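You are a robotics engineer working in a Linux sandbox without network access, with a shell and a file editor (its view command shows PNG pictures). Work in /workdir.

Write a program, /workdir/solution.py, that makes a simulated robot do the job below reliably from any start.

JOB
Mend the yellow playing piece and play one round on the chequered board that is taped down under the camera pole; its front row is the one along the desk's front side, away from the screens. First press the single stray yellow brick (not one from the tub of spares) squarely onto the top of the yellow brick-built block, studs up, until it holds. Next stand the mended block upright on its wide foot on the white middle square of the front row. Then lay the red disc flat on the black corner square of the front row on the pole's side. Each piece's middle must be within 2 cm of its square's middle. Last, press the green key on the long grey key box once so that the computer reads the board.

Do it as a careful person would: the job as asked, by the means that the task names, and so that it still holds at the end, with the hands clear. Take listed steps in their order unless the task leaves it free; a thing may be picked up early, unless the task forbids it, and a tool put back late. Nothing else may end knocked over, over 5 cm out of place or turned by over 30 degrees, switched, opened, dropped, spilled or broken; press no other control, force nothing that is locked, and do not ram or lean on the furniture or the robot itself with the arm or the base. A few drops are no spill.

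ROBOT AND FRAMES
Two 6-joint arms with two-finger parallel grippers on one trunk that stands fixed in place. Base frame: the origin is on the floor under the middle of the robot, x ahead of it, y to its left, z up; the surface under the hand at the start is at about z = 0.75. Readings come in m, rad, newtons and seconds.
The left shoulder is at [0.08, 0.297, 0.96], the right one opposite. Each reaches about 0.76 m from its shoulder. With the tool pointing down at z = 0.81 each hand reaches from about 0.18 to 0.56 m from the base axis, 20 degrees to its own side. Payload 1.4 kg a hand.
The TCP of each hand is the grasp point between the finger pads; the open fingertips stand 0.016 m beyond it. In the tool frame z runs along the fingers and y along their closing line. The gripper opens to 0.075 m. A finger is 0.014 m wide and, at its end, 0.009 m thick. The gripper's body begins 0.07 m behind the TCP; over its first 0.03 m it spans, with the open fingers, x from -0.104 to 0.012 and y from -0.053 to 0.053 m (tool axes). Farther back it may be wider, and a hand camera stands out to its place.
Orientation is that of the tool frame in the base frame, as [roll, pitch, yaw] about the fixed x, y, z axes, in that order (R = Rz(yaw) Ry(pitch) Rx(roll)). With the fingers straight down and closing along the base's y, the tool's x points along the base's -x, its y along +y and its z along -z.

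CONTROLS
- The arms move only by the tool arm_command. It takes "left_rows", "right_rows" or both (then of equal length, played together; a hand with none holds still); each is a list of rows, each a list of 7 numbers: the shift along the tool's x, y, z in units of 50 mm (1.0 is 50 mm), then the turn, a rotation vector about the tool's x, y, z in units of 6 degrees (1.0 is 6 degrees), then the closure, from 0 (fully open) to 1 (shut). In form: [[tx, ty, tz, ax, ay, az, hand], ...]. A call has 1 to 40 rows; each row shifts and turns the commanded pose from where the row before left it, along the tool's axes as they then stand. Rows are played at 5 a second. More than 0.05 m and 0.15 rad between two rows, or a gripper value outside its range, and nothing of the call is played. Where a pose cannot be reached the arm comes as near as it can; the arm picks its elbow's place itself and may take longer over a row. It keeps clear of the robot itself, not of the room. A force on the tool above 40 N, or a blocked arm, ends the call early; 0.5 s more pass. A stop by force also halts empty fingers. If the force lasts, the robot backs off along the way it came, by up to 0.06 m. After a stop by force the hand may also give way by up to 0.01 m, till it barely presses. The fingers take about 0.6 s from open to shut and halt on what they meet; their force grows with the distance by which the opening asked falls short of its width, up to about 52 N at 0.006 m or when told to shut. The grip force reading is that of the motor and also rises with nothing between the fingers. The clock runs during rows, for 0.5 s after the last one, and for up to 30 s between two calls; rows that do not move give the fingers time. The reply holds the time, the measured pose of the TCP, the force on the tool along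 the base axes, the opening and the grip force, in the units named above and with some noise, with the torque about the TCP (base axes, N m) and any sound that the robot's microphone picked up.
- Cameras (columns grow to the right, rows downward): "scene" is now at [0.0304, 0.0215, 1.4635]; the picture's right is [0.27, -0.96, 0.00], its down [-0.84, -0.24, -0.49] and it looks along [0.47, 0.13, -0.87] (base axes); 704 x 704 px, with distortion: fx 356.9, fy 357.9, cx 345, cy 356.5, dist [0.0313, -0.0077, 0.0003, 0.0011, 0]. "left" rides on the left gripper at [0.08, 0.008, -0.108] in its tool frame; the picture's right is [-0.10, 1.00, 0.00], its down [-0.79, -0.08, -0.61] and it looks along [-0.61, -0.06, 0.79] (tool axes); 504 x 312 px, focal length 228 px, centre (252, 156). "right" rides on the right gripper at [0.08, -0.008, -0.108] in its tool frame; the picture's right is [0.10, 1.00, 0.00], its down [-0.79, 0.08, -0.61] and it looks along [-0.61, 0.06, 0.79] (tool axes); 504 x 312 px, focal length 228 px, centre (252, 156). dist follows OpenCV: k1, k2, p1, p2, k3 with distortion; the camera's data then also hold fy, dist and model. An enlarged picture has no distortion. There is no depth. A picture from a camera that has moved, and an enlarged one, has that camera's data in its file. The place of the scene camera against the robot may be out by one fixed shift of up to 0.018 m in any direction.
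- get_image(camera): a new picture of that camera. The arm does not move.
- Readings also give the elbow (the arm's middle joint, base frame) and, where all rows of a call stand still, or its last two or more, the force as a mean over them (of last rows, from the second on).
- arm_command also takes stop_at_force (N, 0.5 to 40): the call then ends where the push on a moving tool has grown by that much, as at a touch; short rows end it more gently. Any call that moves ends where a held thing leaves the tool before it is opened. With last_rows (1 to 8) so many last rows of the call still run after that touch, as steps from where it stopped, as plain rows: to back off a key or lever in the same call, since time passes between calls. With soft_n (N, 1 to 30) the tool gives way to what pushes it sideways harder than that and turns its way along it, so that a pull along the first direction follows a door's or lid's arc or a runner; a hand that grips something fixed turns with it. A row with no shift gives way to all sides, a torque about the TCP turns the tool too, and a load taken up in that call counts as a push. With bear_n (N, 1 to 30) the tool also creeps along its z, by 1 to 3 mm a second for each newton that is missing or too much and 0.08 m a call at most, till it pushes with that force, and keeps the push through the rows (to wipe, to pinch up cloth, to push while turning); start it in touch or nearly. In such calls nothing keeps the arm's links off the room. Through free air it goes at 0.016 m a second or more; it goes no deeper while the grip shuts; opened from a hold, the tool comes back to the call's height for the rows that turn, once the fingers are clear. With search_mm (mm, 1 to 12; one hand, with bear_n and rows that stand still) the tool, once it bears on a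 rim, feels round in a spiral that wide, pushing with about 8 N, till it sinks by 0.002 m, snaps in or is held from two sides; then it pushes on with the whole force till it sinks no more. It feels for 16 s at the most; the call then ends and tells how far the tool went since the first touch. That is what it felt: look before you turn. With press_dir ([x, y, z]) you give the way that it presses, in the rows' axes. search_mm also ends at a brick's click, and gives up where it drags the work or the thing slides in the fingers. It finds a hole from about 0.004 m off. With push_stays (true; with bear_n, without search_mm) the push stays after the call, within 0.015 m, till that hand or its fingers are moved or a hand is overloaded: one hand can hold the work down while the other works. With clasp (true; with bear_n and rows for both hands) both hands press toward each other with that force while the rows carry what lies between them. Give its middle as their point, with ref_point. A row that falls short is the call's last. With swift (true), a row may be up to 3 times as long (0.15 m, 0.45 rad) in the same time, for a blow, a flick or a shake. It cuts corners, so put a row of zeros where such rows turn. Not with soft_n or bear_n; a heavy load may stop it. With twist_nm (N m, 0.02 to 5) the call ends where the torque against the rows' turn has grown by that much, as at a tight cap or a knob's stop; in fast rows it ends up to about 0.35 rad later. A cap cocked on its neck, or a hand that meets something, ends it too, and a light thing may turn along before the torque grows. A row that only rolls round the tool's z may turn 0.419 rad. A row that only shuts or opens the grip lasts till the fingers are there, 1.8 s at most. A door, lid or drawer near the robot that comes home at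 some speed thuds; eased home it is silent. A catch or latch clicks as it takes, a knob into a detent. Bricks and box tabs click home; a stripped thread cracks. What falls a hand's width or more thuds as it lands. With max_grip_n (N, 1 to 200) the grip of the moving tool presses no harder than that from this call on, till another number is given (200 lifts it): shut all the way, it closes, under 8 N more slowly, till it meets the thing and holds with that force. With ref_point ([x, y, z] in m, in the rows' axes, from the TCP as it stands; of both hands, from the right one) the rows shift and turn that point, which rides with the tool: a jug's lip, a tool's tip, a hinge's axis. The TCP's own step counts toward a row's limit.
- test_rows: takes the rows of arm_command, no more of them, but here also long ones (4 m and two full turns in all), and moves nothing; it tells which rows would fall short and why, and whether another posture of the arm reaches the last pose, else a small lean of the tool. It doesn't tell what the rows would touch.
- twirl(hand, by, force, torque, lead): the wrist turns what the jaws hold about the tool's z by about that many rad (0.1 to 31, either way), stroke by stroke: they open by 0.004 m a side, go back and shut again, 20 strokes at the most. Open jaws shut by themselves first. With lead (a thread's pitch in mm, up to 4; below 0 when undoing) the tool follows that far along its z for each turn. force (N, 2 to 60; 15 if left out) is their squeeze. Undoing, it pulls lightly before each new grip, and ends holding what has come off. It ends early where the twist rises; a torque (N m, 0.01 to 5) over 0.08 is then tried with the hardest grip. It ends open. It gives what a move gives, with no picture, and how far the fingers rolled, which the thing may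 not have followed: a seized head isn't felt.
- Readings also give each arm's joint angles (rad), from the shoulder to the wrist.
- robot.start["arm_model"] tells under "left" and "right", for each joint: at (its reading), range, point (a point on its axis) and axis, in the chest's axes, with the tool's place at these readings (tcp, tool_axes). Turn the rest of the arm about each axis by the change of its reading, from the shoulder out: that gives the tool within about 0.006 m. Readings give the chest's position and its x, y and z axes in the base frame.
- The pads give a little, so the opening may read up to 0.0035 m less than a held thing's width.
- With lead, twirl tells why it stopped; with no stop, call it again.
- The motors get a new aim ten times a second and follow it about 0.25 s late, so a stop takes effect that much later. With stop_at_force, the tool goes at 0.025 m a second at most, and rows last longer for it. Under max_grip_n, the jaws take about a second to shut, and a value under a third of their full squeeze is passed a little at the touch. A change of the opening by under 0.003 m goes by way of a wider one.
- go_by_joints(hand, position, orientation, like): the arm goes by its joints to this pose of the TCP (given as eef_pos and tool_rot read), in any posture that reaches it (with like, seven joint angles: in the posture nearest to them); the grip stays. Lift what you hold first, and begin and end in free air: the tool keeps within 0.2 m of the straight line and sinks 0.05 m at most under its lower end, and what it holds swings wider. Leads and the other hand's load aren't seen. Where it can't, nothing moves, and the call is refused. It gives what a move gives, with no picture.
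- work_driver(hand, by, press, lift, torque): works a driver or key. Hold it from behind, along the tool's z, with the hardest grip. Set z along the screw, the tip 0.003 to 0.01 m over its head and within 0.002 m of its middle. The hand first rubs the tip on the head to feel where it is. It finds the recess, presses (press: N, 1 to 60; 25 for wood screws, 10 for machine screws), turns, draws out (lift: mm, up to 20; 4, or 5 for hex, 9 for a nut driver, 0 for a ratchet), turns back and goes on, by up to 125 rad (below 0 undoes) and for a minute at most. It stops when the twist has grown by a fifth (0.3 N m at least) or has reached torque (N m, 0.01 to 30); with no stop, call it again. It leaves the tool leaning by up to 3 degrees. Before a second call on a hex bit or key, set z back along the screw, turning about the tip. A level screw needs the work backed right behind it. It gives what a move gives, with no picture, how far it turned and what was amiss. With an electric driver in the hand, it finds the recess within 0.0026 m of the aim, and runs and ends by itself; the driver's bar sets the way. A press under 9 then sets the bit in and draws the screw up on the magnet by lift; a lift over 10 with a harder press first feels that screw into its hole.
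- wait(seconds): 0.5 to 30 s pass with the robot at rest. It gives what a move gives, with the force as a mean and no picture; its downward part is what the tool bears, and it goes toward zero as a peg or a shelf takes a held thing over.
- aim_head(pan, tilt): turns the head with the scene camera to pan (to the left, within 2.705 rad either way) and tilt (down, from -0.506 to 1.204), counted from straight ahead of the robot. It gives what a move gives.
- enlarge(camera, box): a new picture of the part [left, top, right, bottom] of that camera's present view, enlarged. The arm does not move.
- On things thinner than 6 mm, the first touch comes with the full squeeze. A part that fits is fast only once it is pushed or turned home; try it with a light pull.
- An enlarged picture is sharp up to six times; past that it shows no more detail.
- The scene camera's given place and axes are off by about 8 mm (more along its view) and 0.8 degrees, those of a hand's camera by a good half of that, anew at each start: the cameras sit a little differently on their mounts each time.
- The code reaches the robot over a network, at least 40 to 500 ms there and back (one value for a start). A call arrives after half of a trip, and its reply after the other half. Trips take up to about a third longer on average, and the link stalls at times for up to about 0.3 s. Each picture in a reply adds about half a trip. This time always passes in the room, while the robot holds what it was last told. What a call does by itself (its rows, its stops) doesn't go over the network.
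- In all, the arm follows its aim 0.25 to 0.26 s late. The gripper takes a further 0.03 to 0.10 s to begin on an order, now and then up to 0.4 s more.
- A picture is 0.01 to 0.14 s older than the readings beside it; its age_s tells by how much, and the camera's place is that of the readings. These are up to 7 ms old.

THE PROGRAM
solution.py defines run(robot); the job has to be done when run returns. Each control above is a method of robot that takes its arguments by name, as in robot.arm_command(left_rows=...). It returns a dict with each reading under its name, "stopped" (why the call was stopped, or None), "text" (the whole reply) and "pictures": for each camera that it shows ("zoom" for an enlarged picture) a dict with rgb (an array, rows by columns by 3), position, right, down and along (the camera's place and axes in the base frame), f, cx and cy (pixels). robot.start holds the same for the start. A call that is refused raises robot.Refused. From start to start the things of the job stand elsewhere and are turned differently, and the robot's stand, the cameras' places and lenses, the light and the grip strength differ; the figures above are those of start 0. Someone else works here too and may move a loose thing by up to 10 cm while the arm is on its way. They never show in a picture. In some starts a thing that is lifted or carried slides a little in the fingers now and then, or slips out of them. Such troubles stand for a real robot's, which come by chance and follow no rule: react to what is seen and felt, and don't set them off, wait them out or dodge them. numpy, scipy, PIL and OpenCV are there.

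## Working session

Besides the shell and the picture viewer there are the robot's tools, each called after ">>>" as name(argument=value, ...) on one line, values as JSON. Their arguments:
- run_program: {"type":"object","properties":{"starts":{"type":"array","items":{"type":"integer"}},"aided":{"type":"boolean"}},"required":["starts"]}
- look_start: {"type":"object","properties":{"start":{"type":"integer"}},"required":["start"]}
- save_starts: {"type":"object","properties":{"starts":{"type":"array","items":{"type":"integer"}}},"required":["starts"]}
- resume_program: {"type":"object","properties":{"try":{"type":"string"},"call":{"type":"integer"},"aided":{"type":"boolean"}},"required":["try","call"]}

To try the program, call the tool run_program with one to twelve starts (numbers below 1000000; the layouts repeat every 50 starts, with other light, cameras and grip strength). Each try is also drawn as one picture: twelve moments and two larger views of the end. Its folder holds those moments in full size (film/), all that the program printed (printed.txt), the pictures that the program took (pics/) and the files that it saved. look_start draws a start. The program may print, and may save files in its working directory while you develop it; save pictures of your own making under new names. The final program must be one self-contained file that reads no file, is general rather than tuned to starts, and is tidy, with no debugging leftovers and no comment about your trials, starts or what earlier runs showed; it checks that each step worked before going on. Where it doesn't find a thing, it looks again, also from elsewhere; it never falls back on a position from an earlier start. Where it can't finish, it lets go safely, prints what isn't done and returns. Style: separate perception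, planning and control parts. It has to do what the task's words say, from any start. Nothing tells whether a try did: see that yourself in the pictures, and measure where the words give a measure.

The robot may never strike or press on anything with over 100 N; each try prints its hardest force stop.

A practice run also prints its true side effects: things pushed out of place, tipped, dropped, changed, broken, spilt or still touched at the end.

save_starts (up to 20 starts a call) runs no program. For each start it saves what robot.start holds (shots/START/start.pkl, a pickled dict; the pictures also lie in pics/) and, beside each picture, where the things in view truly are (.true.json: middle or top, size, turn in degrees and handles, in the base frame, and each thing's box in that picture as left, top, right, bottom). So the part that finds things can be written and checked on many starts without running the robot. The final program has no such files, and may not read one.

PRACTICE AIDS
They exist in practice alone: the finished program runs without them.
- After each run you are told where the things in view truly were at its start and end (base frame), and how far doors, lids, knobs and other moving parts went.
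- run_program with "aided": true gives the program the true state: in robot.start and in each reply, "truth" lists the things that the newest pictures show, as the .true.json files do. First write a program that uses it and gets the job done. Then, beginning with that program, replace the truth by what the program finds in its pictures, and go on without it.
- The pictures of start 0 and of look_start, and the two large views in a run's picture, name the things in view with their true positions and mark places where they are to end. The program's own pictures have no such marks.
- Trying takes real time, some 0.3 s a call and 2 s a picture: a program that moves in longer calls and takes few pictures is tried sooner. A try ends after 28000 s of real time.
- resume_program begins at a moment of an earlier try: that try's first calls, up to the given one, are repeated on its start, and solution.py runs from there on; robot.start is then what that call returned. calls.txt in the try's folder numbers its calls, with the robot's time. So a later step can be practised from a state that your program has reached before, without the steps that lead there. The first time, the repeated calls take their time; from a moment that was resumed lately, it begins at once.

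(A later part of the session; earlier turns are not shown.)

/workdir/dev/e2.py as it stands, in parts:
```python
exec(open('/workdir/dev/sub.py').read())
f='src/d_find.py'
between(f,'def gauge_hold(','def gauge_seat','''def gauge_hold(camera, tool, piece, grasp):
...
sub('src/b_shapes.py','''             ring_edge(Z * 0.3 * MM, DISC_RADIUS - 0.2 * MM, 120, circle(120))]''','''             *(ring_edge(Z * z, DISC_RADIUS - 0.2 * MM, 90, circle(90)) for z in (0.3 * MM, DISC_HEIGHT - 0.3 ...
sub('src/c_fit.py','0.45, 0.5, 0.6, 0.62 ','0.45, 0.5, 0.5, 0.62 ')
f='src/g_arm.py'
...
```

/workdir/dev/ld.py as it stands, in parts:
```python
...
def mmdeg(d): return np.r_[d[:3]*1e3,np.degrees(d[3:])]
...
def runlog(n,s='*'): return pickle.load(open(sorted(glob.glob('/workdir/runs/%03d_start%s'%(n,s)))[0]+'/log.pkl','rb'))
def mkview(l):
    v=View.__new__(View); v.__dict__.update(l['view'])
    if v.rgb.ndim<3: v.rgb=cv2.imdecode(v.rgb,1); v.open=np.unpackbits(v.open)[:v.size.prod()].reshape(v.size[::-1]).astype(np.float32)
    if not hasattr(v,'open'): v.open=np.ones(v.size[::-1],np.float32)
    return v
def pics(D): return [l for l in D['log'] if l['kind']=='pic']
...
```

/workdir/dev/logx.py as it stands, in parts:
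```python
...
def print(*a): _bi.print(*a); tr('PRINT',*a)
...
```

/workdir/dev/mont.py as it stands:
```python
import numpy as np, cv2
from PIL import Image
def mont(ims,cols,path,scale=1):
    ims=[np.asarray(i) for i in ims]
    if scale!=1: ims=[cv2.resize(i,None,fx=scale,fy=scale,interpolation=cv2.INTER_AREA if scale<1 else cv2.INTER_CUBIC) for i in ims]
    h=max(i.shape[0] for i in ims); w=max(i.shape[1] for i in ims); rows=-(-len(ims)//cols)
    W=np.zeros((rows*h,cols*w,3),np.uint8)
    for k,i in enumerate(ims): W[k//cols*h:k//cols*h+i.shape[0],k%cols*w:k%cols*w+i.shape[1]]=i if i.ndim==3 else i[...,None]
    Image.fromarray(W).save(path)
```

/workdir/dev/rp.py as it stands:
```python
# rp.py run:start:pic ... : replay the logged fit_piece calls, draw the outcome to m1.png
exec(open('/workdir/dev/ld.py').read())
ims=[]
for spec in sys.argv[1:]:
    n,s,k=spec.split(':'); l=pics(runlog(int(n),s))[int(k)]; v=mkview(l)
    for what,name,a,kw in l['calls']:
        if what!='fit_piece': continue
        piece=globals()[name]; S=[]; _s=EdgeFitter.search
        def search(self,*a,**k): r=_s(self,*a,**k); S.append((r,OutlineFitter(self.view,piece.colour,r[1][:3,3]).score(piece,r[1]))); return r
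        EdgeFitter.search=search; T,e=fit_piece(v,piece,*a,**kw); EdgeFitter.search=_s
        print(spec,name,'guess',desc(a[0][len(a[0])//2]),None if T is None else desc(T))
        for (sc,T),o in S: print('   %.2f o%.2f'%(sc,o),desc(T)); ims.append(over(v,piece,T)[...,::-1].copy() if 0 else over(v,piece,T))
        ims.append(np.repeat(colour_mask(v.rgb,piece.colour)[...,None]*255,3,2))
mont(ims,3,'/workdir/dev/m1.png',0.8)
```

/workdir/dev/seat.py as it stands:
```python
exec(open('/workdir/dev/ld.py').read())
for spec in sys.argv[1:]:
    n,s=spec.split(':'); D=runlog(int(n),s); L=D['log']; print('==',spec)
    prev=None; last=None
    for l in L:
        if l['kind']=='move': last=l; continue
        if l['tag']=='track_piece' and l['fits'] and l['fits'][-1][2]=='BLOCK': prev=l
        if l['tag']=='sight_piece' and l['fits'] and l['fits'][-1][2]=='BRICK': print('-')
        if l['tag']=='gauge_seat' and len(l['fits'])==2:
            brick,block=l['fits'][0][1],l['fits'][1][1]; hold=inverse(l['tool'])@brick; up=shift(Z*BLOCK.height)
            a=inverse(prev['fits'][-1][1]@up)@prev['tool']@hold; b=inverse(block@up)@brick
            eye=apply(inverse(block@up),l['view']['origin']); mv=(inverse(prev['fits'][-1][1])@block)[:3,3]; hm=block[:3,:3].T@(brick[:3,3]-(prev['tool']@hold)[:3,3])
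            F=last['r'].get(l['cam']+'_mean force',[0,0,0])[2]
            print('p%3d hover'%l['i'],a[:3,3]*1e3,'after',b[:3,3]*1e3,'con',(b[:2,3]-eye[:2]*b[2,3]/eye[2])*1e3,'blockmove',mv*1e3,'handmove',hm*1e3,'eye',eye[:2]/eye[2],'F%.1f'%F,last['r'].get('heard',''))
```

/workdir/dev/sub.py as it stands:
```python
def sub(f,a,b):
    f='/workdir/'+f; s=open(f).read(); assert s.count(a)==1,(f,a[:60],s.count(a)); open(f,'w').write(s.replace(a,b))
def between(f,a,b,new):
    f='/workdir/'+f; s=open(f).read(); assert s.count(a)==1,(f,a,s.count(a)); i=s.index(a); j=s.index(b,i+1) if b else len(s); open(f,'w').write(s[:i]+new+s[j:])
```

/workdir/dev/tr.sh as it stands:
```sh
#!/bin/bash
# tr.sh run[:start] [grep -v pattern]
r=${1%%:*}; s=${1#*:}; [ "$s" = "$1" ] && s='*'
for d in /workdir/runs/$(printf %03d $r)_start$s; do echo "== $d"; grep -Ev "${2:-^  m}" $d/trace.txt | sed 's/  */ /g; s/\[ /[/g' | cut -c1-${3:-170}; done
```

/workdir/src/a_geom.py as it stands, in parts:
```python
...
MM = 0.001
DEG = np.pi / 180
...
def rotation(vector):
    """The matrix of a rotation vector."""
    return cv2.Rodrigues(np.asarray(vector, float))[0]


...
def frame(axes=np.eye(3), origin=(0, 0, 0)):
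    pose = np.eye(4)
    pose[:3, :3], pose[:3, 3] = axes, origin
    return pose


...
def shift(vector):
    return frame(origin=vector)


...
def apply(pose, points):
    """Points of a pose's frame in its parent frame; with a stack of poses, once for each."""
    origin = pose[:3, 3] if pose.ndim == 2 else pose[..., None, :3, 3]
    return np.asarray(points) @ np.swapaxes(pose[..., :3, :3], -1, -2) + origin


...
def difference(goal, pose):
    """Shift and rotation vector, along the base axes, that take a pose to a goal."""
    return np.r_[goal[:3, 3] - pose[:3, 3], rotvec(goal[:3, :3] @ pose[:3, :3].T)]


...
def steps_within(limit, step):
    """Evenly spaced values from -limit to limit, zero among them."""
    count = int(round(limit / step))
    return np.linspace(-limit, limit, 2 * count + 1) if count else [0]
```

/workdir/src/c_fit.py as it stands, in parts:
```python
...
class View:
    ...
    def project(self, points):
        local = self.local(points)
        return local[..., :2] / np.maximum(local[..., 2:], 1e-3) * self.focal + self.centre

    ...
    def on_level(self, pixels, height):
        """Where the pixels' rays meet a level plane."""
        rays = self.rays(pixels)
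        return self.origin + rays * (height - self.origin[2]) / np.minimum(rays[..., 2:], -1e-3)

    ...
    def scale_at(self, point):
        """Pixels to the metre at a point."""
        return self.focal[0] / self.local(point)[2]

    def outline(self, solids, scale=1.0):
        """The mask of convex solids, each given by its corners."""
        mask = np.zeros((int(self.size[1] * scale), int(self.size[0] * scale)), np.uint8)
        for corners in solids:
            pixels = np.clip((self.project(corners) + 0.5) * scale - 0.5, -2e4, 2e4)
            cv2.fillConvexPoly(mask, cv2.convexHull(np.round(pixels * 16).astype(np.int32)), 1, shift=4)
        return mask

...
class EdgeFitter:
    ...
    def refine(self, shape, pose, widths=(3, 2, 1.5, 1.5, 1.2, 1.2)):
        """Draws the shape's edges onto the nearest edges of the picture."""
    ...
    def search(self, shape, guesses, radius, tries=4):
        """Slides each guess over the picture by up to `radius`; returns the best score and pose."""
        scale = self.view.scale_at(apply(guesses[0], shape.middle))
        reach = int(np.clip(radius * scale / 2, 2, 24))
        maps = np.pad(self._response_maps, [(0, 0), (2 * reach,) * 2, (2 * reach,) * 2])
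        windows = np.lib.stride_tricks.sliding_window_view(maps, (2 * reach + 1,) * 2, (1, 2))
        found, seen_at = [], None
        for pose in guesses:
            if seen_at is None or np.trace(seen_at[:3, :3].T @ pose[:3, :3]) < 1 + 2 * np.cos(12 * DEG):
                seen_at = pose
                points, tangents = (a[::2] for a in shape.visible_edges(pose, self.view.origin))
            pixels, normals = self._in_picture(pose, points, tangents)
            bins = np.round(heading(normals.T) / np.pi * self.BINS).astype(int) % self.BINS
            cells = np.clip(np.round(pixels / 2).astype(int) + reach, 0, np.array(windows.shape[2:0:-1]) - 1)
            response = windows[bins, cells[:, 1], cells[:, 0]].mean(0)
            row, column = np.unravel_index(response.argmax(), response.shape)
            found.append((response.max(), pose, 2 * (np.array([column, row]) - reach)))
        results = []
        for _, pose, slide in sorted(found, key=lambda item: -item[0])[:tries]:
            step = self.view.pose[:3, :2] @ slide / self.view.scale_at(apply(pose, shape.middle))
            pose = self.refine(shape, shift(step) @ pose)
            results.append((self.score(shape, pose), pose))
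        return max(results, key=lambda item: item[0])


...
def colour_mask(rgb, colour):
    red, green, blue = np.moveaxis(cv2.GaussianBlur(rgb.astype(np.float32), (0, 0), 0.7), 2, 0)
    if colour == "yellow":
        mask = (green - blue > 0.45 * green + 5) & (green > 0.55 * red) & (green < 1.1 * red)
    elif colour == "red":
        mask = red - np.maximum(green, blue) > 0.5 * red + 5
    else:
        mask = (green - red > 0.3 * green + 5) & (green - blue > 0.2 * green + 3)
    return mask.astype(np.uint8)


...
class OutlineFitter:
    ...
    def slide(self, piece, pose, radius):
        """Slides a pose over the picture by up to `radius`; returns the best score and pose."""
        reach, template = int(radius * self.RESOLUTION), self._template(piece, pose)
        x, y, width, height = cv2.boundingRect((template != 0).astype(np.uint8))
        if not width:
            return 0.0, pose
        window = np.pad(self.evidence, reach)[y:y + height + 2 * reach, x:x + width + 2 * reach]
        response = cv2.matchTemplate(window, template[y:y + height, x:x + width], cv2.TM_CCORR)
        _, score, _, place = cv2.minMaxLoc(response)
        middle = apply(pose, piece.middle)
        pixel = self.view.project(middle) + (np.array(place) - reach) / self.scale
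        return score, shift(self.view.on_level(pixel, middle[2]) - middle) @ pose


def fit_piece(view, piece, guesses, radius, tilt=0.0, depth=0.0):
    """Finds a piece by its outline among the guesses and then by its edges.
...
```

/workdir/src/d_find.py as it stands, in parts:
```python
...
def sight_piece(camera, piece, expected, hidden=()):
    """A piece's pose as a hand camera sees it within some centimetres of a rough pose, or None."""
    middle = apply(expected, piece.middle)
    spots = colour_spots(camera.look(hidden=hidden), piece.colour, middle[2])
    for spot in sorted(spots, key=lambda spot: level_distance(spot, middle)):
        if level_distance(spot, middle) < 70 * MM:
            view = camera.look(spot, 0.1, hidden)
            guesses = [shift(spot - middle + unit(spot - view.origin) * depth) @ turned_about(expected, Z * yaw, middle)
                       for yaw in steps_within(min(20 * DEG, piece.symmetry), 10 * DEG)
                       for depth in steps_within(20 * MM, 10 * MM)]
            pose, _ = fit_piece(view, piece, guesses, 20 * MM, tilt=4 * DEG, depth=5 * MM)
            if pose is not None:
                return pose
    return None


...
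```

```bash
cd /workdir; python3 dev/seat.py 25:5 25:6 25:13 25:7 2>&1 | sed 's/  */ /g; s/\[ /[/g' | cut -c1-190 | head -70; cat dev/ld.py
```

```text
== 25:5
-
p 23 hover [-0.1 -0.5 1.7] after [-0. -1.3 0.2] con [-0.1 -1.6] blockmove [0.4 0.3 -0.1] handmove [0.3 -0.5 -1.5] eye [0.1 1.2] F1.8 
p 29 hover [1. 0.4 4.8] after [0.3 -1.1 0.1] con [0.3 -1.3] blockmove [0.8 1.2 -0.2] handmove [0. -0.1 -4.9] eye [0.1 1.2] F2.4 
p 33 hover [0.2 3.2 3. ] after [0.3 2.3 -0.8] con [0.4 3.3] blockmove [0.1 0. 0.2] handmove [0.2 -0.7 -3.6] eye [0.1 1.2] F2.8 
p 40 hover [-0.2 -1. 1.7] after [-0. -1.6 0.6] con [-0.1 -2.4] blockmove [0.1 -0. -0.3] handmove [0.3 -0.7 -1.4] eye [0.1 1.2] F2.1 
-
p 60 hover [-0.1 -0.8 4.3] after [0.3 0.1 0.4] con [0.7 0. ] blockmove [-1.4 -0.9 -0.4] handmove [-0.5 -0.2 -4.2] eye [-1. 0.1] F3.2 
p 61 hover [-0.2 -0.8 4.3] after [0.3 -0.1 -0.7] con [-0.4 -0. ] blockmove [-0.6 0.4 -3.8] handmove [0.1 0.8 -8.8] eye [-1. 0.1] F15.2 snap
== 25:6
-
p 19 hover [0.3 0.3 3.3] after [-1. 0. -0.2] con [-0.9 0. ] blockmove [0.9 -1.1 -0.1] handmove [-0.5 -1.4 -3.6] eye [0.6 -0.1] F3.4 
p 24 hover [0.9 0.9 2.8] after [-1. -0. -0.4] con [-0.8 -0.1] blockmove [2.4 -0.2 -0.2] handmove [0.3 -1. -3.4] eye [0.6 -0.1] F2.9 
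p 25 hover [0.5 0.8 2.3] after [-1.7 0. -2.2] con [-0.4 -0.2] blockmove [1.8 0.3 -1.9] handmove [-0.2 -0.6 -6.4] eye [0.6 -0.1] F15.2 snap
== 25:13
-
p 21 hover [-0.3 0.7 1.6] after [-0.2 -0.3 -0.5] con [-0. -0.3] blockmove [1.2 0.9 -0.5] handmove [0.7 -0.4 -2.7] eye [0.4 -0. ] F3.4 
p 22 hover [0.4 0.8 3.2] after [0.1 -0. -0.6] con [0.4 -0. ] blockmove [-0.9 0.5 -1.9] handmove [-1.3 -0.5 -5.6] eye [0.4 -0. ] F14.4 snap
== 25:7
-
p 23 hover [-1.7 -0.3 5.4] after [-0.1 -0.8 0.5] con [0.2 -0.8] blockmove [-1.4 -0. -0.3] handmove [-0.4 -0.4 -5.2] eye [-0.6 0. ] F5.5 
p 27 hover [0.5 0.2 1.8] after [1.1 -0.5 -0.8] con [0.7 -0.5] blockmove [-0.3 -0.3 -0.3] handmove [-0.2 -0.8 -2.9] eye [-0.6 0. ] F3.7 
p 28 hover [0.7 -0. 1.6] after [1.7 -0. -2.4] con [0.4 0.1] blockmove [0.8 1.8 -1.7] handmove [0.9 1.2 -5.7] eye [-0.6 0. ] F13.6 snap
import sys,pickle,glob,time; sys.path.insert(0,'/workdir/dev')
exec(''.join(open(f).read() for f in sorted(glob.glob('/workdir/src/*.py'))))
from mont import mont; from lay import layout
np.set_printoptions(precision=1,suppress=True,linewidth=220)
def desc(T): return np.r_[T[:3,3]*1e3,np.degrees([-T[1,2],T[0,2],heading(T[:3,0])])]
def mmdeg(d): return np.r_[d[:3]*1e3,np.degrees(d[3:])]
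def start(i): return pickle.load(open(f'/workdir/shots/{i}/start.pkl','rb'))
def runlog(n,s='*'): return pickle.load(open(sorted(glob.glob('/workdir/runs/%03d_start%s'%(n,s)))[0]+'/log.pkl','rb'))
def mkview(l):
    v=View.__new__(View); v.__dict__.update(l['view'])
    if v.rgb.ndim<3: v.rgb=cv2.imdecode(v.rgb,1); v.open=np.unpackbits(v.open)[:v.size.prod()].reshape(v.size[::-1]).astype(np.float32)
    if not hasattr(v,'open'): v.open=np.ones(v.size[::-1],np.float32)
    return v
def pics(D): return [l for l in D['log'] if l['kind']=='pic']
def over(v,S,T,s=1.0,im=None):
    im=cv2.resize(v.rgb,None,fx=s,fy=s,interpolation=cv2.INTER_CUBIC) if im is None else im
    for u in v.project(apply(T,S.visible_edges(T,v.origin)[0])): cv2.circle(im,tuple(np.round(((u+.5)*s-.5)*16).astype(int)),8,(255,0,255),-1,cv2.LINE_AA,4)
    return im
```

```bash
cd /workdir; cat > /tmp/a.py <<'E'
exec(open('/workdir/dev/ld.py').read())
import re
seen=0
for d in sorted(glob.glob('runs/02[345]_*')):
    D=pickle.load(open(d+'/log.pkl','rb'))
    for l in D['log']:
        if l['kind']=='move' and 'out of reach' in l['r']['text']:
            seen+=1
            if seen<6: print(d,[k for k in l['r'] if not k.startswith(('left','right','chest'))],[x for x in l['r']['text'].split('\n') if 'reach' in x])
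print(seen)
E
python3 /tmp/a.py; dev/tr.sh 25:6 zzz 150 | tail -22
```

```text
runs/023_start2 ['stopped', 'text', 'time', 'head pan, tilt'] ["left hand out of reach, approached as far as the arm can: row 1 (row 1: the arm would meet the robot's body; short by 0.007 m and 0.0 rad)"]
runs/025_start34 ['stopped', 'text', 'time', 'head pan, tilt'] ["left hand out of reach, approached as far as the arm can: row 1 (row 1: the arm would meet the robot's body; short by 0.003 m and 0.0 rad)"]
runs/025_start34 ['stopped', 'text', 'time', 'head pan, tilt'] ["left hand out of reach, approached as far as the arm can: row 9 (row 9: the arm would meet the robot's body; short by 0.006 m and 0.052 rad)"]
runs/025_start34 ['stopped', 'text', 'time', 'head pan, tilt'] ["right hand out of reach, approached as far as the arm can: row 3 (row 3: the arm would meet the robot's body; short by 0.001 m and 0.07 rad)"]
runs/025_start34 ['stopped', 'text', 'time', 'head pan, tilt'] ["left hand out of reach, approached as far as the arm can: row 26 (row 26: the arm would meet the robot's body; short by 0.005 m and 0.052 rad)"]
19
 p54 find_pieces e193 o0.93 up1.0 MENDED 0.61 [597.3 63.1 741.9 -0. -0. 59.5]
 p55 find_pieces e74 o0.96 up1.0 DISC 0.83 [582.8 -2.7 763.6 -0. -0. 0.3]
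find_pieces mended block [588.6 62.1 753. 0. 0. 59.5]; disc [591. -2.7 753. -0. 0. 0.3]
 p57 find_green_key edges KEYS 0.85 [611.6 -249.3 773.8 -1.4 2.2 -91.3]
 m155 r travel<press_key t242 [604.1 -251.7 857.6] lag [-344.1 -128.3 112.4] F-0.5 op0.8 
 p59 sight_keys edges KEYS 0.83 [599.9 -242.7 781.7 -2.4 3.1 -89. ]
 m158 r run_in<press_key t244 [600. -241.8 838.9] lag [6.5 -8.3 15.2] F1.4 op0.8 
 m159 r run_in<press_key t246 [597.8 -241.5 833.7] lag [1.3 1. -1.1] F1.5 op0.8 
 p61 sight_keys edges KEYS 0.81 [599. -241.8 782.3 -2.4 2.7 -89. ]
 m162 r run_in<press_key t249 [595.4 -242.7 813.4] lag [0.4 1.9 12.4] F1.9 op0.8 
 p63 sight_keys edges KEYS 0.81 [598.7 -240.5 782.1 -2.2 1.8 -88.6]
 m165 r sink<tap t252 [595.2 -242.4 802.7] lag [-2.6 1.1 2.1] F2.0 op0.9 click
 m166 r sink<press_key t254 [595.7 -242.4 802.2] lag [-3.1 1.1 -8.3] F3.4 op0.9 
 m167 r rise<press_key t257 [593.5 -243. 876.4] lag [-0.9 1.7 -86.5] F-2.9 op0.8 
 m168 r travel<park t261 [262.4 -380.1 969.7] lag [333.3 137.7 -82.5] F1.1 op0.8 
 p65 find_pieces BRICK NONE ['0.57', '0.49', '0.51', '0.51']
 p65 find_pieces BLOCK NONE ['0.43', '0.43', '0.39', '0.47']
 p65 find_pieces e185 o0.94 up1.0 MENDED 0.61 [596.9 63.2 742.6 -0. -0. 59.6]
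 p66 find_pieces e73 o0.95 up1.0 DISC 0.82 [582.7 -2.6 763.9 -0. -0. -0.1]
find_pieces mended block [588.7 62.3 753. -0. 0. 59.6]; disc [591.1 -2.6 753. -0. 0. -0.1]
PRINT All steps are done.
cpu 36
```

```bash
cd /workdir; dev/tr.sh 25:34 '^  m|^ p' 200 | head -40
```

```text
== /workdir/runs/025_start34
calibrate_mount [80.7 13.6 -115. ]
calibrate_mount [77.5 -3.2 -103.1]
is_taped True
facing_front [605.9 158. 753. 0. 0. 0.3]
find_pole [-0. -146. -0.]
find_pieces brick [337.2 223.4 750. -0. 0. 90.2]; disc [352.3 -28.8 750. -0. 0. -0. ]
find_pieces block [178.4 88.6 750. 0. 0. 113.3]
plan_transfer left m-0.18 w32 hold [-0. 43.9 90. ] goal [178.4 88.6 778.8 0. 0. 113.3]
plan_transfer left m-0.24 w32 hold [0. -28.6 102.2] goal [321.2 106.7 750. -0. 0. 150. ]
plan_transfer left m1.18 w16 hold [-0. -0. -180.] goal [321.2 106.7 750. -0. 0. -150. ]
gauge_hold [0.6 -0.3 -20.6 0. 0.4 -180. ]
gauge_hold [-0.3 -0.3 -19.3 -0. 2. 180. ]
find_pieces brick [333.3 104.9 750. -0. -0. 30.4]; disc [352.3 -28.8 750. -0. 0. -0. ]
find_pieces block [178. 88.8 750. -0. 0. 113.2]
plan_transfer left m-0.10 w16 hold [0. 40.5 0. ] goal [178. 88.8 778.8 -0. 0. -66.8]
plan_transfer left m-0.57 w32 hold [0. -28.6 102.2] goal [320.7 206.6 750. -0. 0. 180. ]
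PRINT Setback: the left arm cannot go there
find_pieces brick [333.3 104.9 750. -0. 0. 30.3]; disc [352.3 -28.8 750. -0. 0. -0. ]
find_pieces block [178.2 88.7 750. 0. 0. 113. ]
plan_transfer left m-0.16 w32 hold [0. 43.9 90. ] goal [178.2 88.7 778.8 0. 0. 113. ]
plan_transfer left m-0.54 w32 hold [0. -28.6 102.2] goal [320.7 206.6 750. -0. 0. 180. ]
gauge_hold [-6. -1.7 -20.3 -0. 48.3 90. ]
PRINT Setback: the left arm cannot go there
find_pieces brick [333.7 111.5 750. -0. 0. 30.2]; disc [352.4 -28.8 750. 0. 0. -0. ]
find_pieces block [178.5 88.8 750. 0. 0. 113.2]
plan_transfer right m-0.19 w32 hold [0. -9.9 90. ] goal [178.5 88.8 778.8 0. 0. -66.8]
plan_transfer left m-0.55 w32 hold [0. -28.6 102.2] goal [285.7 206.5 750. -0. 0. 0. ]
gauge_hold [2.9 -0.2 -19.7 -0. -7.7 90. ]
PRINT Setback: the right arm cannot go there
find_pieces brick [331.1 110.1 750. -0. -0. 30.1]; disc [352.4 -28.8 750. 0. 0. -0.1]
find_pieces block [177.5 87.5 750. 0. 0. 113.1]
plan_transfer left m-0.25 w32 hold [0. 36.8 90. ] goal [177.5 87.5 778.8 0. 0. -66.9]
plan_transfer None
gauge_hold [-4.1 -0.4 -21.5 0. 36.4 90. ]
PRINT Setback: the left arm cannot go there
find_pieces brick [332.4 111.2 750. -0. 0. 30.4]; disc [352.3 -28.8 750. -0. 0. -0. ]
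find_pieces block [178.3 88.4 750. 0. 0. 113.5]
plan_transfer right m-0.30 w32 hold [0. -5. -90.] goal [178.3 88.4 778.8 0. 0. 113.5]
plan_transfer left m-0.57 w32 hold [0. -28.6 102.2] goal [285.7 206.5 750. -0. 0. 0. ]
```

```bash
cd /workdir; cat > /tmp/a.py <<'E'
exec(open('/workdir/dev/ld.py').read())
import re
D=runlog(25,34); S=D['start']
P=lambda r,s: frame(Rotation.from_euler("xyz", r[s+"_tool_rot"]).as_matrix(), r[s+"_eef_pos"])
# three hypotheses: A command stays as asked, B command resets to measured pose
A={s:P(S,s) for s in('left','right')}; B=dict(A); n=0; since={'left':99,'right':99}
for l in D['log']:
    if l['kind']!='move' or l['control']!='arm_command': continue
    s='left' if 'left_rows' in l['args'] else 'right'; r=l['r']
    for row in l['args'][s+'_rows']:
        st=frame(rotation(np.array(row[3:6])*6*DEG),np.array(row[:3])*.05); A[s]=A[s]@st; B[s]=B[s]@st
    oor='out of reach' in r['text']; since[s]=0 if oor else since[s]+1
    if since[s]<3 and n<36: n+=1; print(s[0],len(l['args'][s+'_rows']),'A',mmdeg(difference(A[s],P(r,s))),'B',mmdeg(difference(B[s],P(r,s))),[x[40:] for x in r['text'].split('\n') if 'reach' in x])
    if oor or r['stopped']: B[s]=P(r,s)
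E
python3 /tmp/a.py | sed 's/  */ /g; s/\[ /[/g' | cut -c1-260
```

```text
l 3 A [-1.7 1.9 4.7 -0.3 -1. 0.3] B [-1.7 1.9 4.7 -0.3 -1. 0.3] ["r as the arm can: row 1 (row 1: the arm would meet the robot's body; short by 0.003 m and 0.0 rad)"]
l 9 A [-1.6 -1.1 5.9 -0.3 -0.9 0.3] B [1.2 -3.4 1.2 0.1 0. 0. ] []
l 29 A [-2.6 1.5 5.9 0.2 -1. 0.2] B [2.9 -1. 3.7 0.5 -0. -0.1] []
l 40 A [-95.2 0.4 12.7 18.1 -14.6 66.1] B [-93.7 -0.8 10.4 18.9 -14. 65.6] ["r as the arm can: row 9 (row 9: the arm would meet the robot's body; short by 0.006 m and 0.052 rad)"]
l 5 A [-95.4 -8.7 11.7 18.1 -14.5 66.1] B [0.7 0.2 0.8 0.1 0. 0. ] []
l 18 A [-139.8 31.1 25.5 18.1 -14.1 65.4] B [-3.4 2.5 -4.7 0.2 0.3 -0.8] []
r 33 A [-41.9 34.7 8.4 -9.8 -9.6 108.4] B [-41.9 34.7 8.4 -9.8 -9.6 108.4] ["ar as the arm can: row 3 (row 3: the arm would meet the robot's body; short by 0.001 m and 0.07 rad)"]
r 5 A [-45.5 37.2 10.9 -9.3 -9.2 108.3] B [1.4 3.3 3. 0.5 -0.1 -0.1] []
r 40 A [-225.8 19. -17.3 -10.7 -9.1 107.2] B [1.7 -0.7 -7.6 -0.1 1. -1.1] []
l 32 A [-51.4 -75.7 -23.8 13.7 -10.3 52.4] B [-26. -5.3 -1.9 -3.6 4.4 -13.8] ["r as the arm can: row 26 (row 26: the arm would meet the robot's body; short by 0.005 m and 0.052 rad)"]
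l 6 A [-61.7 -75.8 -15.7 13.9 -11.8 52.9] B [4.3 0.5 4.5 -0.4 -1.3 0.7] []
l 29 A [-116.2 0.8 6.1 14.3 -10.7 53.3] B [0.2 4.7 -1.1 0.5 -0.5 0.9] []
r 25 A [-113. -91.4 8.4 -17.9 -7.9 153.9] B [-90.3 -41.5 5.8 -2.4 0.8 46. ] ["ar as the arm can: row 11 (row 11: the arm would meet the robot's body; short by 0.004 m and 0.035 rad)"]
r 5 A [-114.8 -86.7 12.1 -17. -6.2 153.6] B [4.2 5.9 4.5 1.4 -0.3 -0.4] []
r 15 A [-199.9 -70.9 -11.2 -18.1 -8.5 152.4] B [6.8 -1.5 -9.7 -0.4 0.2 -1.5] []
l 3 A [-115.2 1.3 11.3 14.6 -11.8 52.2] B [-7.6 4.5 6.2 0.2 -1.7 -0.1] ["r as the arm can: row 1 (row 1: the arm would meet the robot's body; short by 0.01 m and 0.017 rad)"]
l 9 A [-119.6 -18.5 73. 14.6 -11.8 52.2] B [0. -0. 65. 0. 0. 0.] ["r as the arm can: row 1 (row 1: the arm would meet the robot's body; short by 0.009 m and 0.0 rad)"]
l 9 A [-124.1 -38.3 134.8 14.6 -11.8 52.2] B [0. -0. 65. 0. 0. 0.] ["r as the arm can: row 1 (row 1: the arm would meet the robot's body; short by 0.009 m and 0.0 rad)"]
l 9 A [-128.2 -58.9 193.6 14.7 -11.8 52.3] B [0.3 -0.8 62.1 0.1 0. 0.1] ["r as the arm can: row 1 (row 1: the arm would meet the robot's body; short by 0.005 m and 0.0 rad)"]
l 9 A [-130.8 -81.1 191.3 14.5 -12.1 52.1] B [1.7 -2.4 0.9 -0.3 -0.2 -0.1] []
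l 27 A [-331.9 -259.3 206.9 15.1 -11.8 52.1] B [2.4 0.5 0.6 0.3 -0.2 -0.2] []
r 4 A [-212.7 -54.3 2.9 -14.2 -7.6 153. ] B [0.5 7. 4.7 0.9 -2.5 -1.3] ['ar as the arm can: row 2 (row 2: joint 6 at its end (1 is at the shoulder); short by 0.009 m and 0.017 rad)']
r 40 A [73.6 851.4 74.3 -15.5 -8.8 153.2] B [1.7 -0.6 0.1 -1.1 0.7 0.3] []
l 30 A [-81.5 -159. 152.2 11.6 -8.2 41.4] B [-22.1 -5.3 -0.8 -2.6 3.5 -11. ] ["r as the arm can: row 24 (row 24: the arm would meet the robot's body; short by 0.003 m and 0.035 rad)"]
l 6 A [-88.9 -155.7 158.6 12. -9.4 41.5] B [5.2 1.8 2.6 -0. -1.3 0.2] []
l 28 A [-126.3 -86.1 175.8 12.1 -7.9 42.3] B [1.2 5.5 -2.5 0.7 0.1 0.9] []
r 40 A [-260.4 -27. -10.9 -16.2 -7.8 152.9] B [-2.7 -0.5 -11. -0.5 1.4 0.1] []
r 4 A [-242.1 -57. -1.7 -12.9 -10.4 153.9] B [-18.5 9.7 -3. -1.8 -1.4 0.7] ['ar as the arm can: row 1 (row 1: joint 6 at its end (1 is at the shoulder); short by 0.007 m and 0.017 rad)']
r 40 A [75. 832.1 84.4 -13. -10.5 153.9] B [-3.4 -0.5 -0.7 -0.1 0. 0. ] []
l 30 A [-94.6 -174.8 148.8 8.9 -5. 30.1] B [-21.8 -3.9 1.4 -2.4 2.9 -11.4] ["r as the arm can: row 24 (row 24: the arm would meet the robot's body; short by 0.005 m and 0.035 rad)"]
l 6 A [-98.4 -170.6 155.2 9.2 -6.3 30.3] B [4.8 2.2 3.5 0. -1.3 0.3] []
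l 27 A [-122.6 -117.4 166.6 9.2 -5.4 31.1] B [2.3 4.3 -0. 0.3 -0.4 0.9] []
r 29 A [-238.2 -46.4 -3.5 -13.3 -11.2 154.2] B [3.5 1.3 -2.5 -0.6 0.1 0.3] []
r 27 A [0.5 -109.1 35.8 18.4 4.3 -156.4] B [-85.4 -34.1 11.2 -0.4 1.6 48. ] ["ar as the arm can: row 13 (row 13: the arm would meet the robot's body; short by 0.007 m and 0.07 rad)"]
r 5 A [-3.9 -108.7 39.1 18.3 3.8 -156.6] B [0.9 2.8 4. 0.4 -0.2 -0.1] []
r 15 A [-113.2 -147.3 11.3 19. 6.5 -157.1] B [0.8 -4.1 -10.1 -1.3 0.7 -1. ] []
```

```bash
cd /workdir; python3 dev/rp.py 25:11:219 25:11:238; cat dev/w.py | head -30
```

```text
25:11:219 MENDED guess [367.2 151.7 750.   -0.   -0.   98. ] None
   0.55 o0.61 [369.  139.1 748.5   6.4  -2.5  96.8]
25:11:238 DISC guess [320.1  66.9 750.7  -3.2   0.4   2.5] None
   0.86 o0.46 [319.3  69.3 749.2  -3.1   0.5  24.4]
# python3 w.py run[:start] sel cols scale [nofits] [fullsize]: montage of logged views with fits
import pickle,sys,glob; sys.path.insert(0,'/workdir/dev'); from mont import *
ims=[]
for spec in sys.argv[1].split('+'):
  for d in sorted(glob.glob("/workdir/runs/%03d_start%s"%(int(spec.split(":")[0]),(spec.split(":")+["*"])[1]))):
    P=[l for l in pickle.load(open(d+'/log.pkl','rb'))['log'] if l['kind']=='pic']
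    sel=sys.argv[2].split(',') if len(sys.argv)>2 and sys.argv[2] else None
    if sel: sel=[x for s in sel for x in ([str(i) for i in range(int(s.split('-')[0]),int(s.split('-')[1])+1)] if '-' in s else [s])]
    for k,l in enumerate(P):
      if sel is None or l['tag'] in sel or str(k) in sel:
        im=cv2.imdecode(l['view']['rgb'],1)
        if (len(sys.argv)<=5 or sys.argv[5]=='f') and l['fits']:
            f=max(l['fits'],key=lambda f:f[0])
            for u in f[3]: cv2.circle(im,tuple(np.round(np.clip(u,-999,999)*16).astype(int)),6 if im.shape[0]<400 else 20,(0,90,255),-1,cv2.LINE_AA,4)
        if im.shape[0]>312: im=cv2.resize(im,(312,312),interpolation=cv2.INTER_AREA) if len(sys.argv)<=6 else im
        cv2.putText(im,'s%s p%d %s %s'%(d.split('start')[1],k,l['tag'][:11],' '.join('%.2f'%f[0] for f in l['fits'])),(4,16),0,0.5,(0,255,255),1); ims.append(im)
mont(ims,int(sys.argv[3]) if len(sys.argv)>3 else 4,'/workdir/dev/m1.png',float(sys.argv[4]) if len(sys.argv)>4 else 0.8)
```

View /workdir/dev/m1.png

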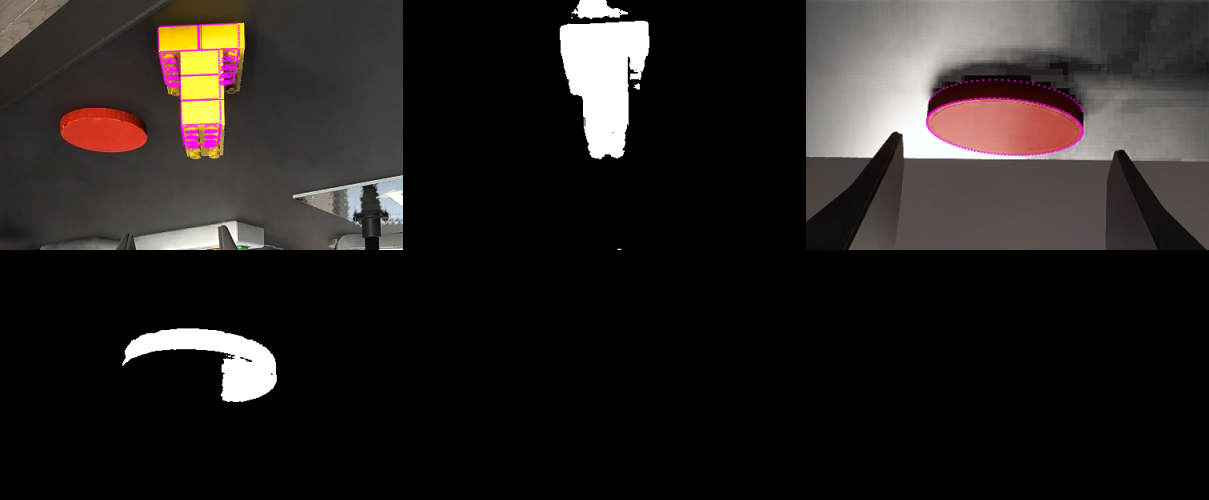

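```bash
cd /workdir; cp -r src /tmp/src_025; cat > /tmp/e.py <<'E'
exec(open('/workdir/dev/sub.py').read())
sub('src/c_fit.py','''        mask = red - np.maximum(green, blue) > 0.5 * red + 5
''','''        mask = (red - np.maximum(green, blue) > 0.22 * red + 6) & (abs(green - blue) < 0.45 * (red - green))
''')
sub('src/c_fit.py','''        middle = apply(pose, piece.middle)
        pixel = self.view.project(middle) + (np.array(place) - reach) / self.scale
        return score, shift(self.view.on_level(pixel, middle[2]) - middle) @ pose
''','''        return score, self.view.slid(piece, pose, (np.array(place) - reach) / self.scale)
''')
sub('src/c_fit.py','''            step = self.view.pose[:3, :2] @ slide / self.view.scale_at(apply(pose, shape.middle))
            pose = self.refine(shape, shift(step) @ pose)
''','''            pose = self.refine(shape, self.view.slid(shape, pose, slide))
''')
sub('src/c_fit.py','''    def outline(self, solids, scale=1.0):''','''    def slid(self, shape, pose, pixels):
        """A shape's pose after it has slid over the picture by so many pixels."""
        return shift(self.pose[:3, :2] @ pixels / self.scale_at(apply(pose, shape.middle))) @ pose

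    def outline(self, solids, scale=1.0):''')
sub('src/d_find.py','for depth in steps_within(20 * MM, 10 * MM)]','for depth in steps_within(32 * MM, 8 * MM)]')
E
python3 /tmp/e.py
cat > dev/reg.py <<'E'
# reg.py dirs... : replays the logged fit_piece calls and lists those whose outcome differs from the logged one
exec(open('/workdir/dev/ld.py').read())
from multiprocessing import Pool
def one(d):
    out=[]; n=0
    for l in pics(pickle.load(open(d+'/log.pkl','rb'))):
        if l['tag'] in('gauge_seat','gauge_hold'): continue
        v=None
        for what,name,a,kw in l['calls']:
            if what!='fit_piece': continue
            v=v or mkview(l); piece=globals()[name]; T,e=fit_piece(v,piece,*a,**kw); n+=1
            old=[f for f in l['fits'] if f[2]==name]; O=old[-1][1] if old else None
            if (T is None)!=(O is None): out.append('%s p%d %s %s %s -> %s'%(d[5:],l['i'],l['tag'],name,None if O is None else '%.2f'%old[-1][0],None if T is None else 'e%.0f'%e))
            elif T is not None:
                du=np.linalg.norm(v.project(T[:3,3])-v.project(O[:3,3]))/v.scale_at(T[:3,3]); dd=np.linalg.norm(T[:3,3]-O[:3,3])
                if du>2*MM or (dd>5*MM and l['cam']!='scene'): out.append('%s p%d %s %s moved %.1f %.1f'%(d[5:],l['i'],l['tag'],name,du*1e3,dd*1e3))
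    return n,out
if __name__=='__main__':
    cv2.setNumThreads(1)
    with Pool(4) as p: R=p.map(one,sys.argv[1:],1)
    print(sum(n for n,_ in R)); print('\n'.join(x for _,o in R for x in o))
E
nproc; time OMP_NUM_THREADS=1 python3 dev/reg.py runs/025_start{2,5,6,7,11,13,23}
```

```text
2
554
025_start2 p13 sight_piece BLOCK moved 1.0 9.8
025_start2 p125 find_pieces BLOCK moved 9.6 58.9
025_start11 p216 find_pieces BLOCK 0.68 -> None
025_start11 p219 sight_piece MENDED None -> e227
025_start11 p227 track_piece MENDED moved 5.2 17.5
025_start11 p238 track_piece DISC None -> e74
real	2m54.125s
user	4m47.760s
sys	0m3.288s
```

```bash
cd /workdir; python3 dev/rp.py 25:2:13 25:2:125 25:11:216 25:11:227 | cut -c1-150; dev/tr.sh 25:11 zzz | grep -E "^ p(216|22[0-9]) "
```

```text
25:2:13 BLOCK guess [186.2  64.6 750.    0.    0.  106.4] [186.   66.6 769.9  -0.9   6.9 105.4]
   0.60 o0.86 [186.   66.6 769.9  -0.9   6.9 105.4]
25:2:125 BRICK guess [281.3  91.6 765.9   0.   57.3  89.9] [279.9  90.5 754.9  -0.    0.2 101.5]
   0.62 o0.60 [279.9  90.6 745.1   0.   -0.  101.7]
   0.74 o0.64 [279.9  90.5 754.9  -0.    0.2 101.5]
   0.69 o0.59 [282.3  90.8 752.7  10.1 -56.4 100.1]
   0.69 o0.58 [277.8  89.3 797.  -10.1  56.4 -79.8]
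25:2:125 BLOCK guess [271.7  91.6 765.9   0.   57.3  89.9] [281.1  91.3 751.6 -11.3  51.7 -77.6]
   0.73 o0.86 [281.1  91.3 751.6 -11.3  51.7 -77.6]
   0.44 o0.59 [ 281.9  107.7  765.4   50.7   15.1 -163.4]
   0.47 o0.73 [287.3  82.2 769.7 -51.4 -12.6  13.8]
   0.83 o0.71 [286.9  92.5 764.   -0.    0.2 105. ]
25:2:125 MENDED guess [266.9  91.6 765.9   0.   57.3  89.9] [288.3  92.2 743.4   0.   -0.  101.3]
   0.74 o0.90 [288.3  92.2 743.4   0.   -0.  101.3]
   0.84 o0.88 [281.   90.7 780.6  -0.    0.2 102.4]
25:11:216 BRICK guess [345.  175.6 765.9   0.   57.3  89.9] None
   0.57 o0.59 [336.8 170.  760.5   0.   -0.   97.8]
   0.63 o0.59 [336.  169.5 772.2  -0.    0.2  98. ]
   0.63 o0.59 [337.6 173.6 747.8  -8.6  56.6 -81.3]
   0.59 o0.58 [346.3 174.7 749.8   8.5 -56.7  98.6]
25:11:216 BLOCK guess [335.4 175.6 765.9   0.   57.3  89.9] None
   0.67 o0.63 [347.5 176.9 752.4 -11.9  51.5 -76.9]
   0.45 o0.66 [333.6 150.5 808.9 -50.4 -15.9  17.5]
   0.41 o0.66 [ 351.7  189.3  756.1   50.    17.1 -161.1]
   0.59 o0.71 [346.6 171.8 765.1   0.    0.   98.4]
25:11:216 MENDED guess [330.6 175.6 765.9   0.   57.3  89.9] [348.7 173.1 751.2   0.    0.   98. ]
   0.69 o0.91 [348.7 173.1 751.2   0.    0.   98. ]
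   0.67 o0.81 [337.7 170.1 796.1  -0.    0.2  97.8]
25:11:227 MENDED guess [360.2 135.  761.9  -3.1  -3.5  98.1] [359.2 136.8 761.2  -3.   -3.1  98.5]
   0.78 o0.85 [359.2 136.8 761.2  -3.   -3.1  98.5]
 p216 find_pieces BRICK NONE ['0.57', '0.63', '0.63', '0.59']
 p216 find_pieces e119 o0.87 up-0.4 BLOCK 0.68 [329.2 166.9 790.2 -9.5 52. -79.6]
 p216 find_pieces e244 o0.94 up1.0 MENDED 0.69 [348.7 173.2 751.1 0. 0. 98. ]
 p221 find_pieces BRICK NONE ['0.57', '0.62', '0.63', '0.59']
 p221 find_pieces e81 o0.72 up-0.4 BLOCK 0.68 [341.5 174. 762. -12.6 51.4 -76.2]
 p221 find_pieces e252 o0.95 up1.0 MENDED 0.70 [348.6 173. 751.5 0. -0. 97.8]
 p222 find_pieces e81 o0.95 up1.0 DISC 0.89 [293.6 94.6 766.6 0. -0. -0.1]
 p224 sight_piece e272 o0.91 up1.0 MENDED 0.71 [363.8 135.4 763.5 -2.5 -2.9 98.8]
 p225 track_piece e264 o0.92 up1.0 MENDED 0.78 [360.5 135. 761.4 -3.1 -3.4 97.9]
 p226 track_piece e265 o0.91 up1.0 MENDED 0.77 [360.2 135. 761.9 -3.1 -3.5 98.1]
 p227 track_piece e96 o0.74 up1.0 MENDED 0.68 [342. 134.3 761.3 -4.3 8.1 98.6]
 p228 gauge_hold edges MENDED 0.75 [354.8 138. 798.5 -2.9 -2. 97.2]
 p229 gauge_hold edges MENDED 0.76 [646.2 13.8 796.3 -1.9 -2. 59.2]
```

View /workdir/dev/m1.png

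```text
read_image /workdir/dev/m1.png failed: ret.returncode=1, ret.stderr=b'convert: the picture is 1689x5630 pixels; each side may be at most 4096\n'
```

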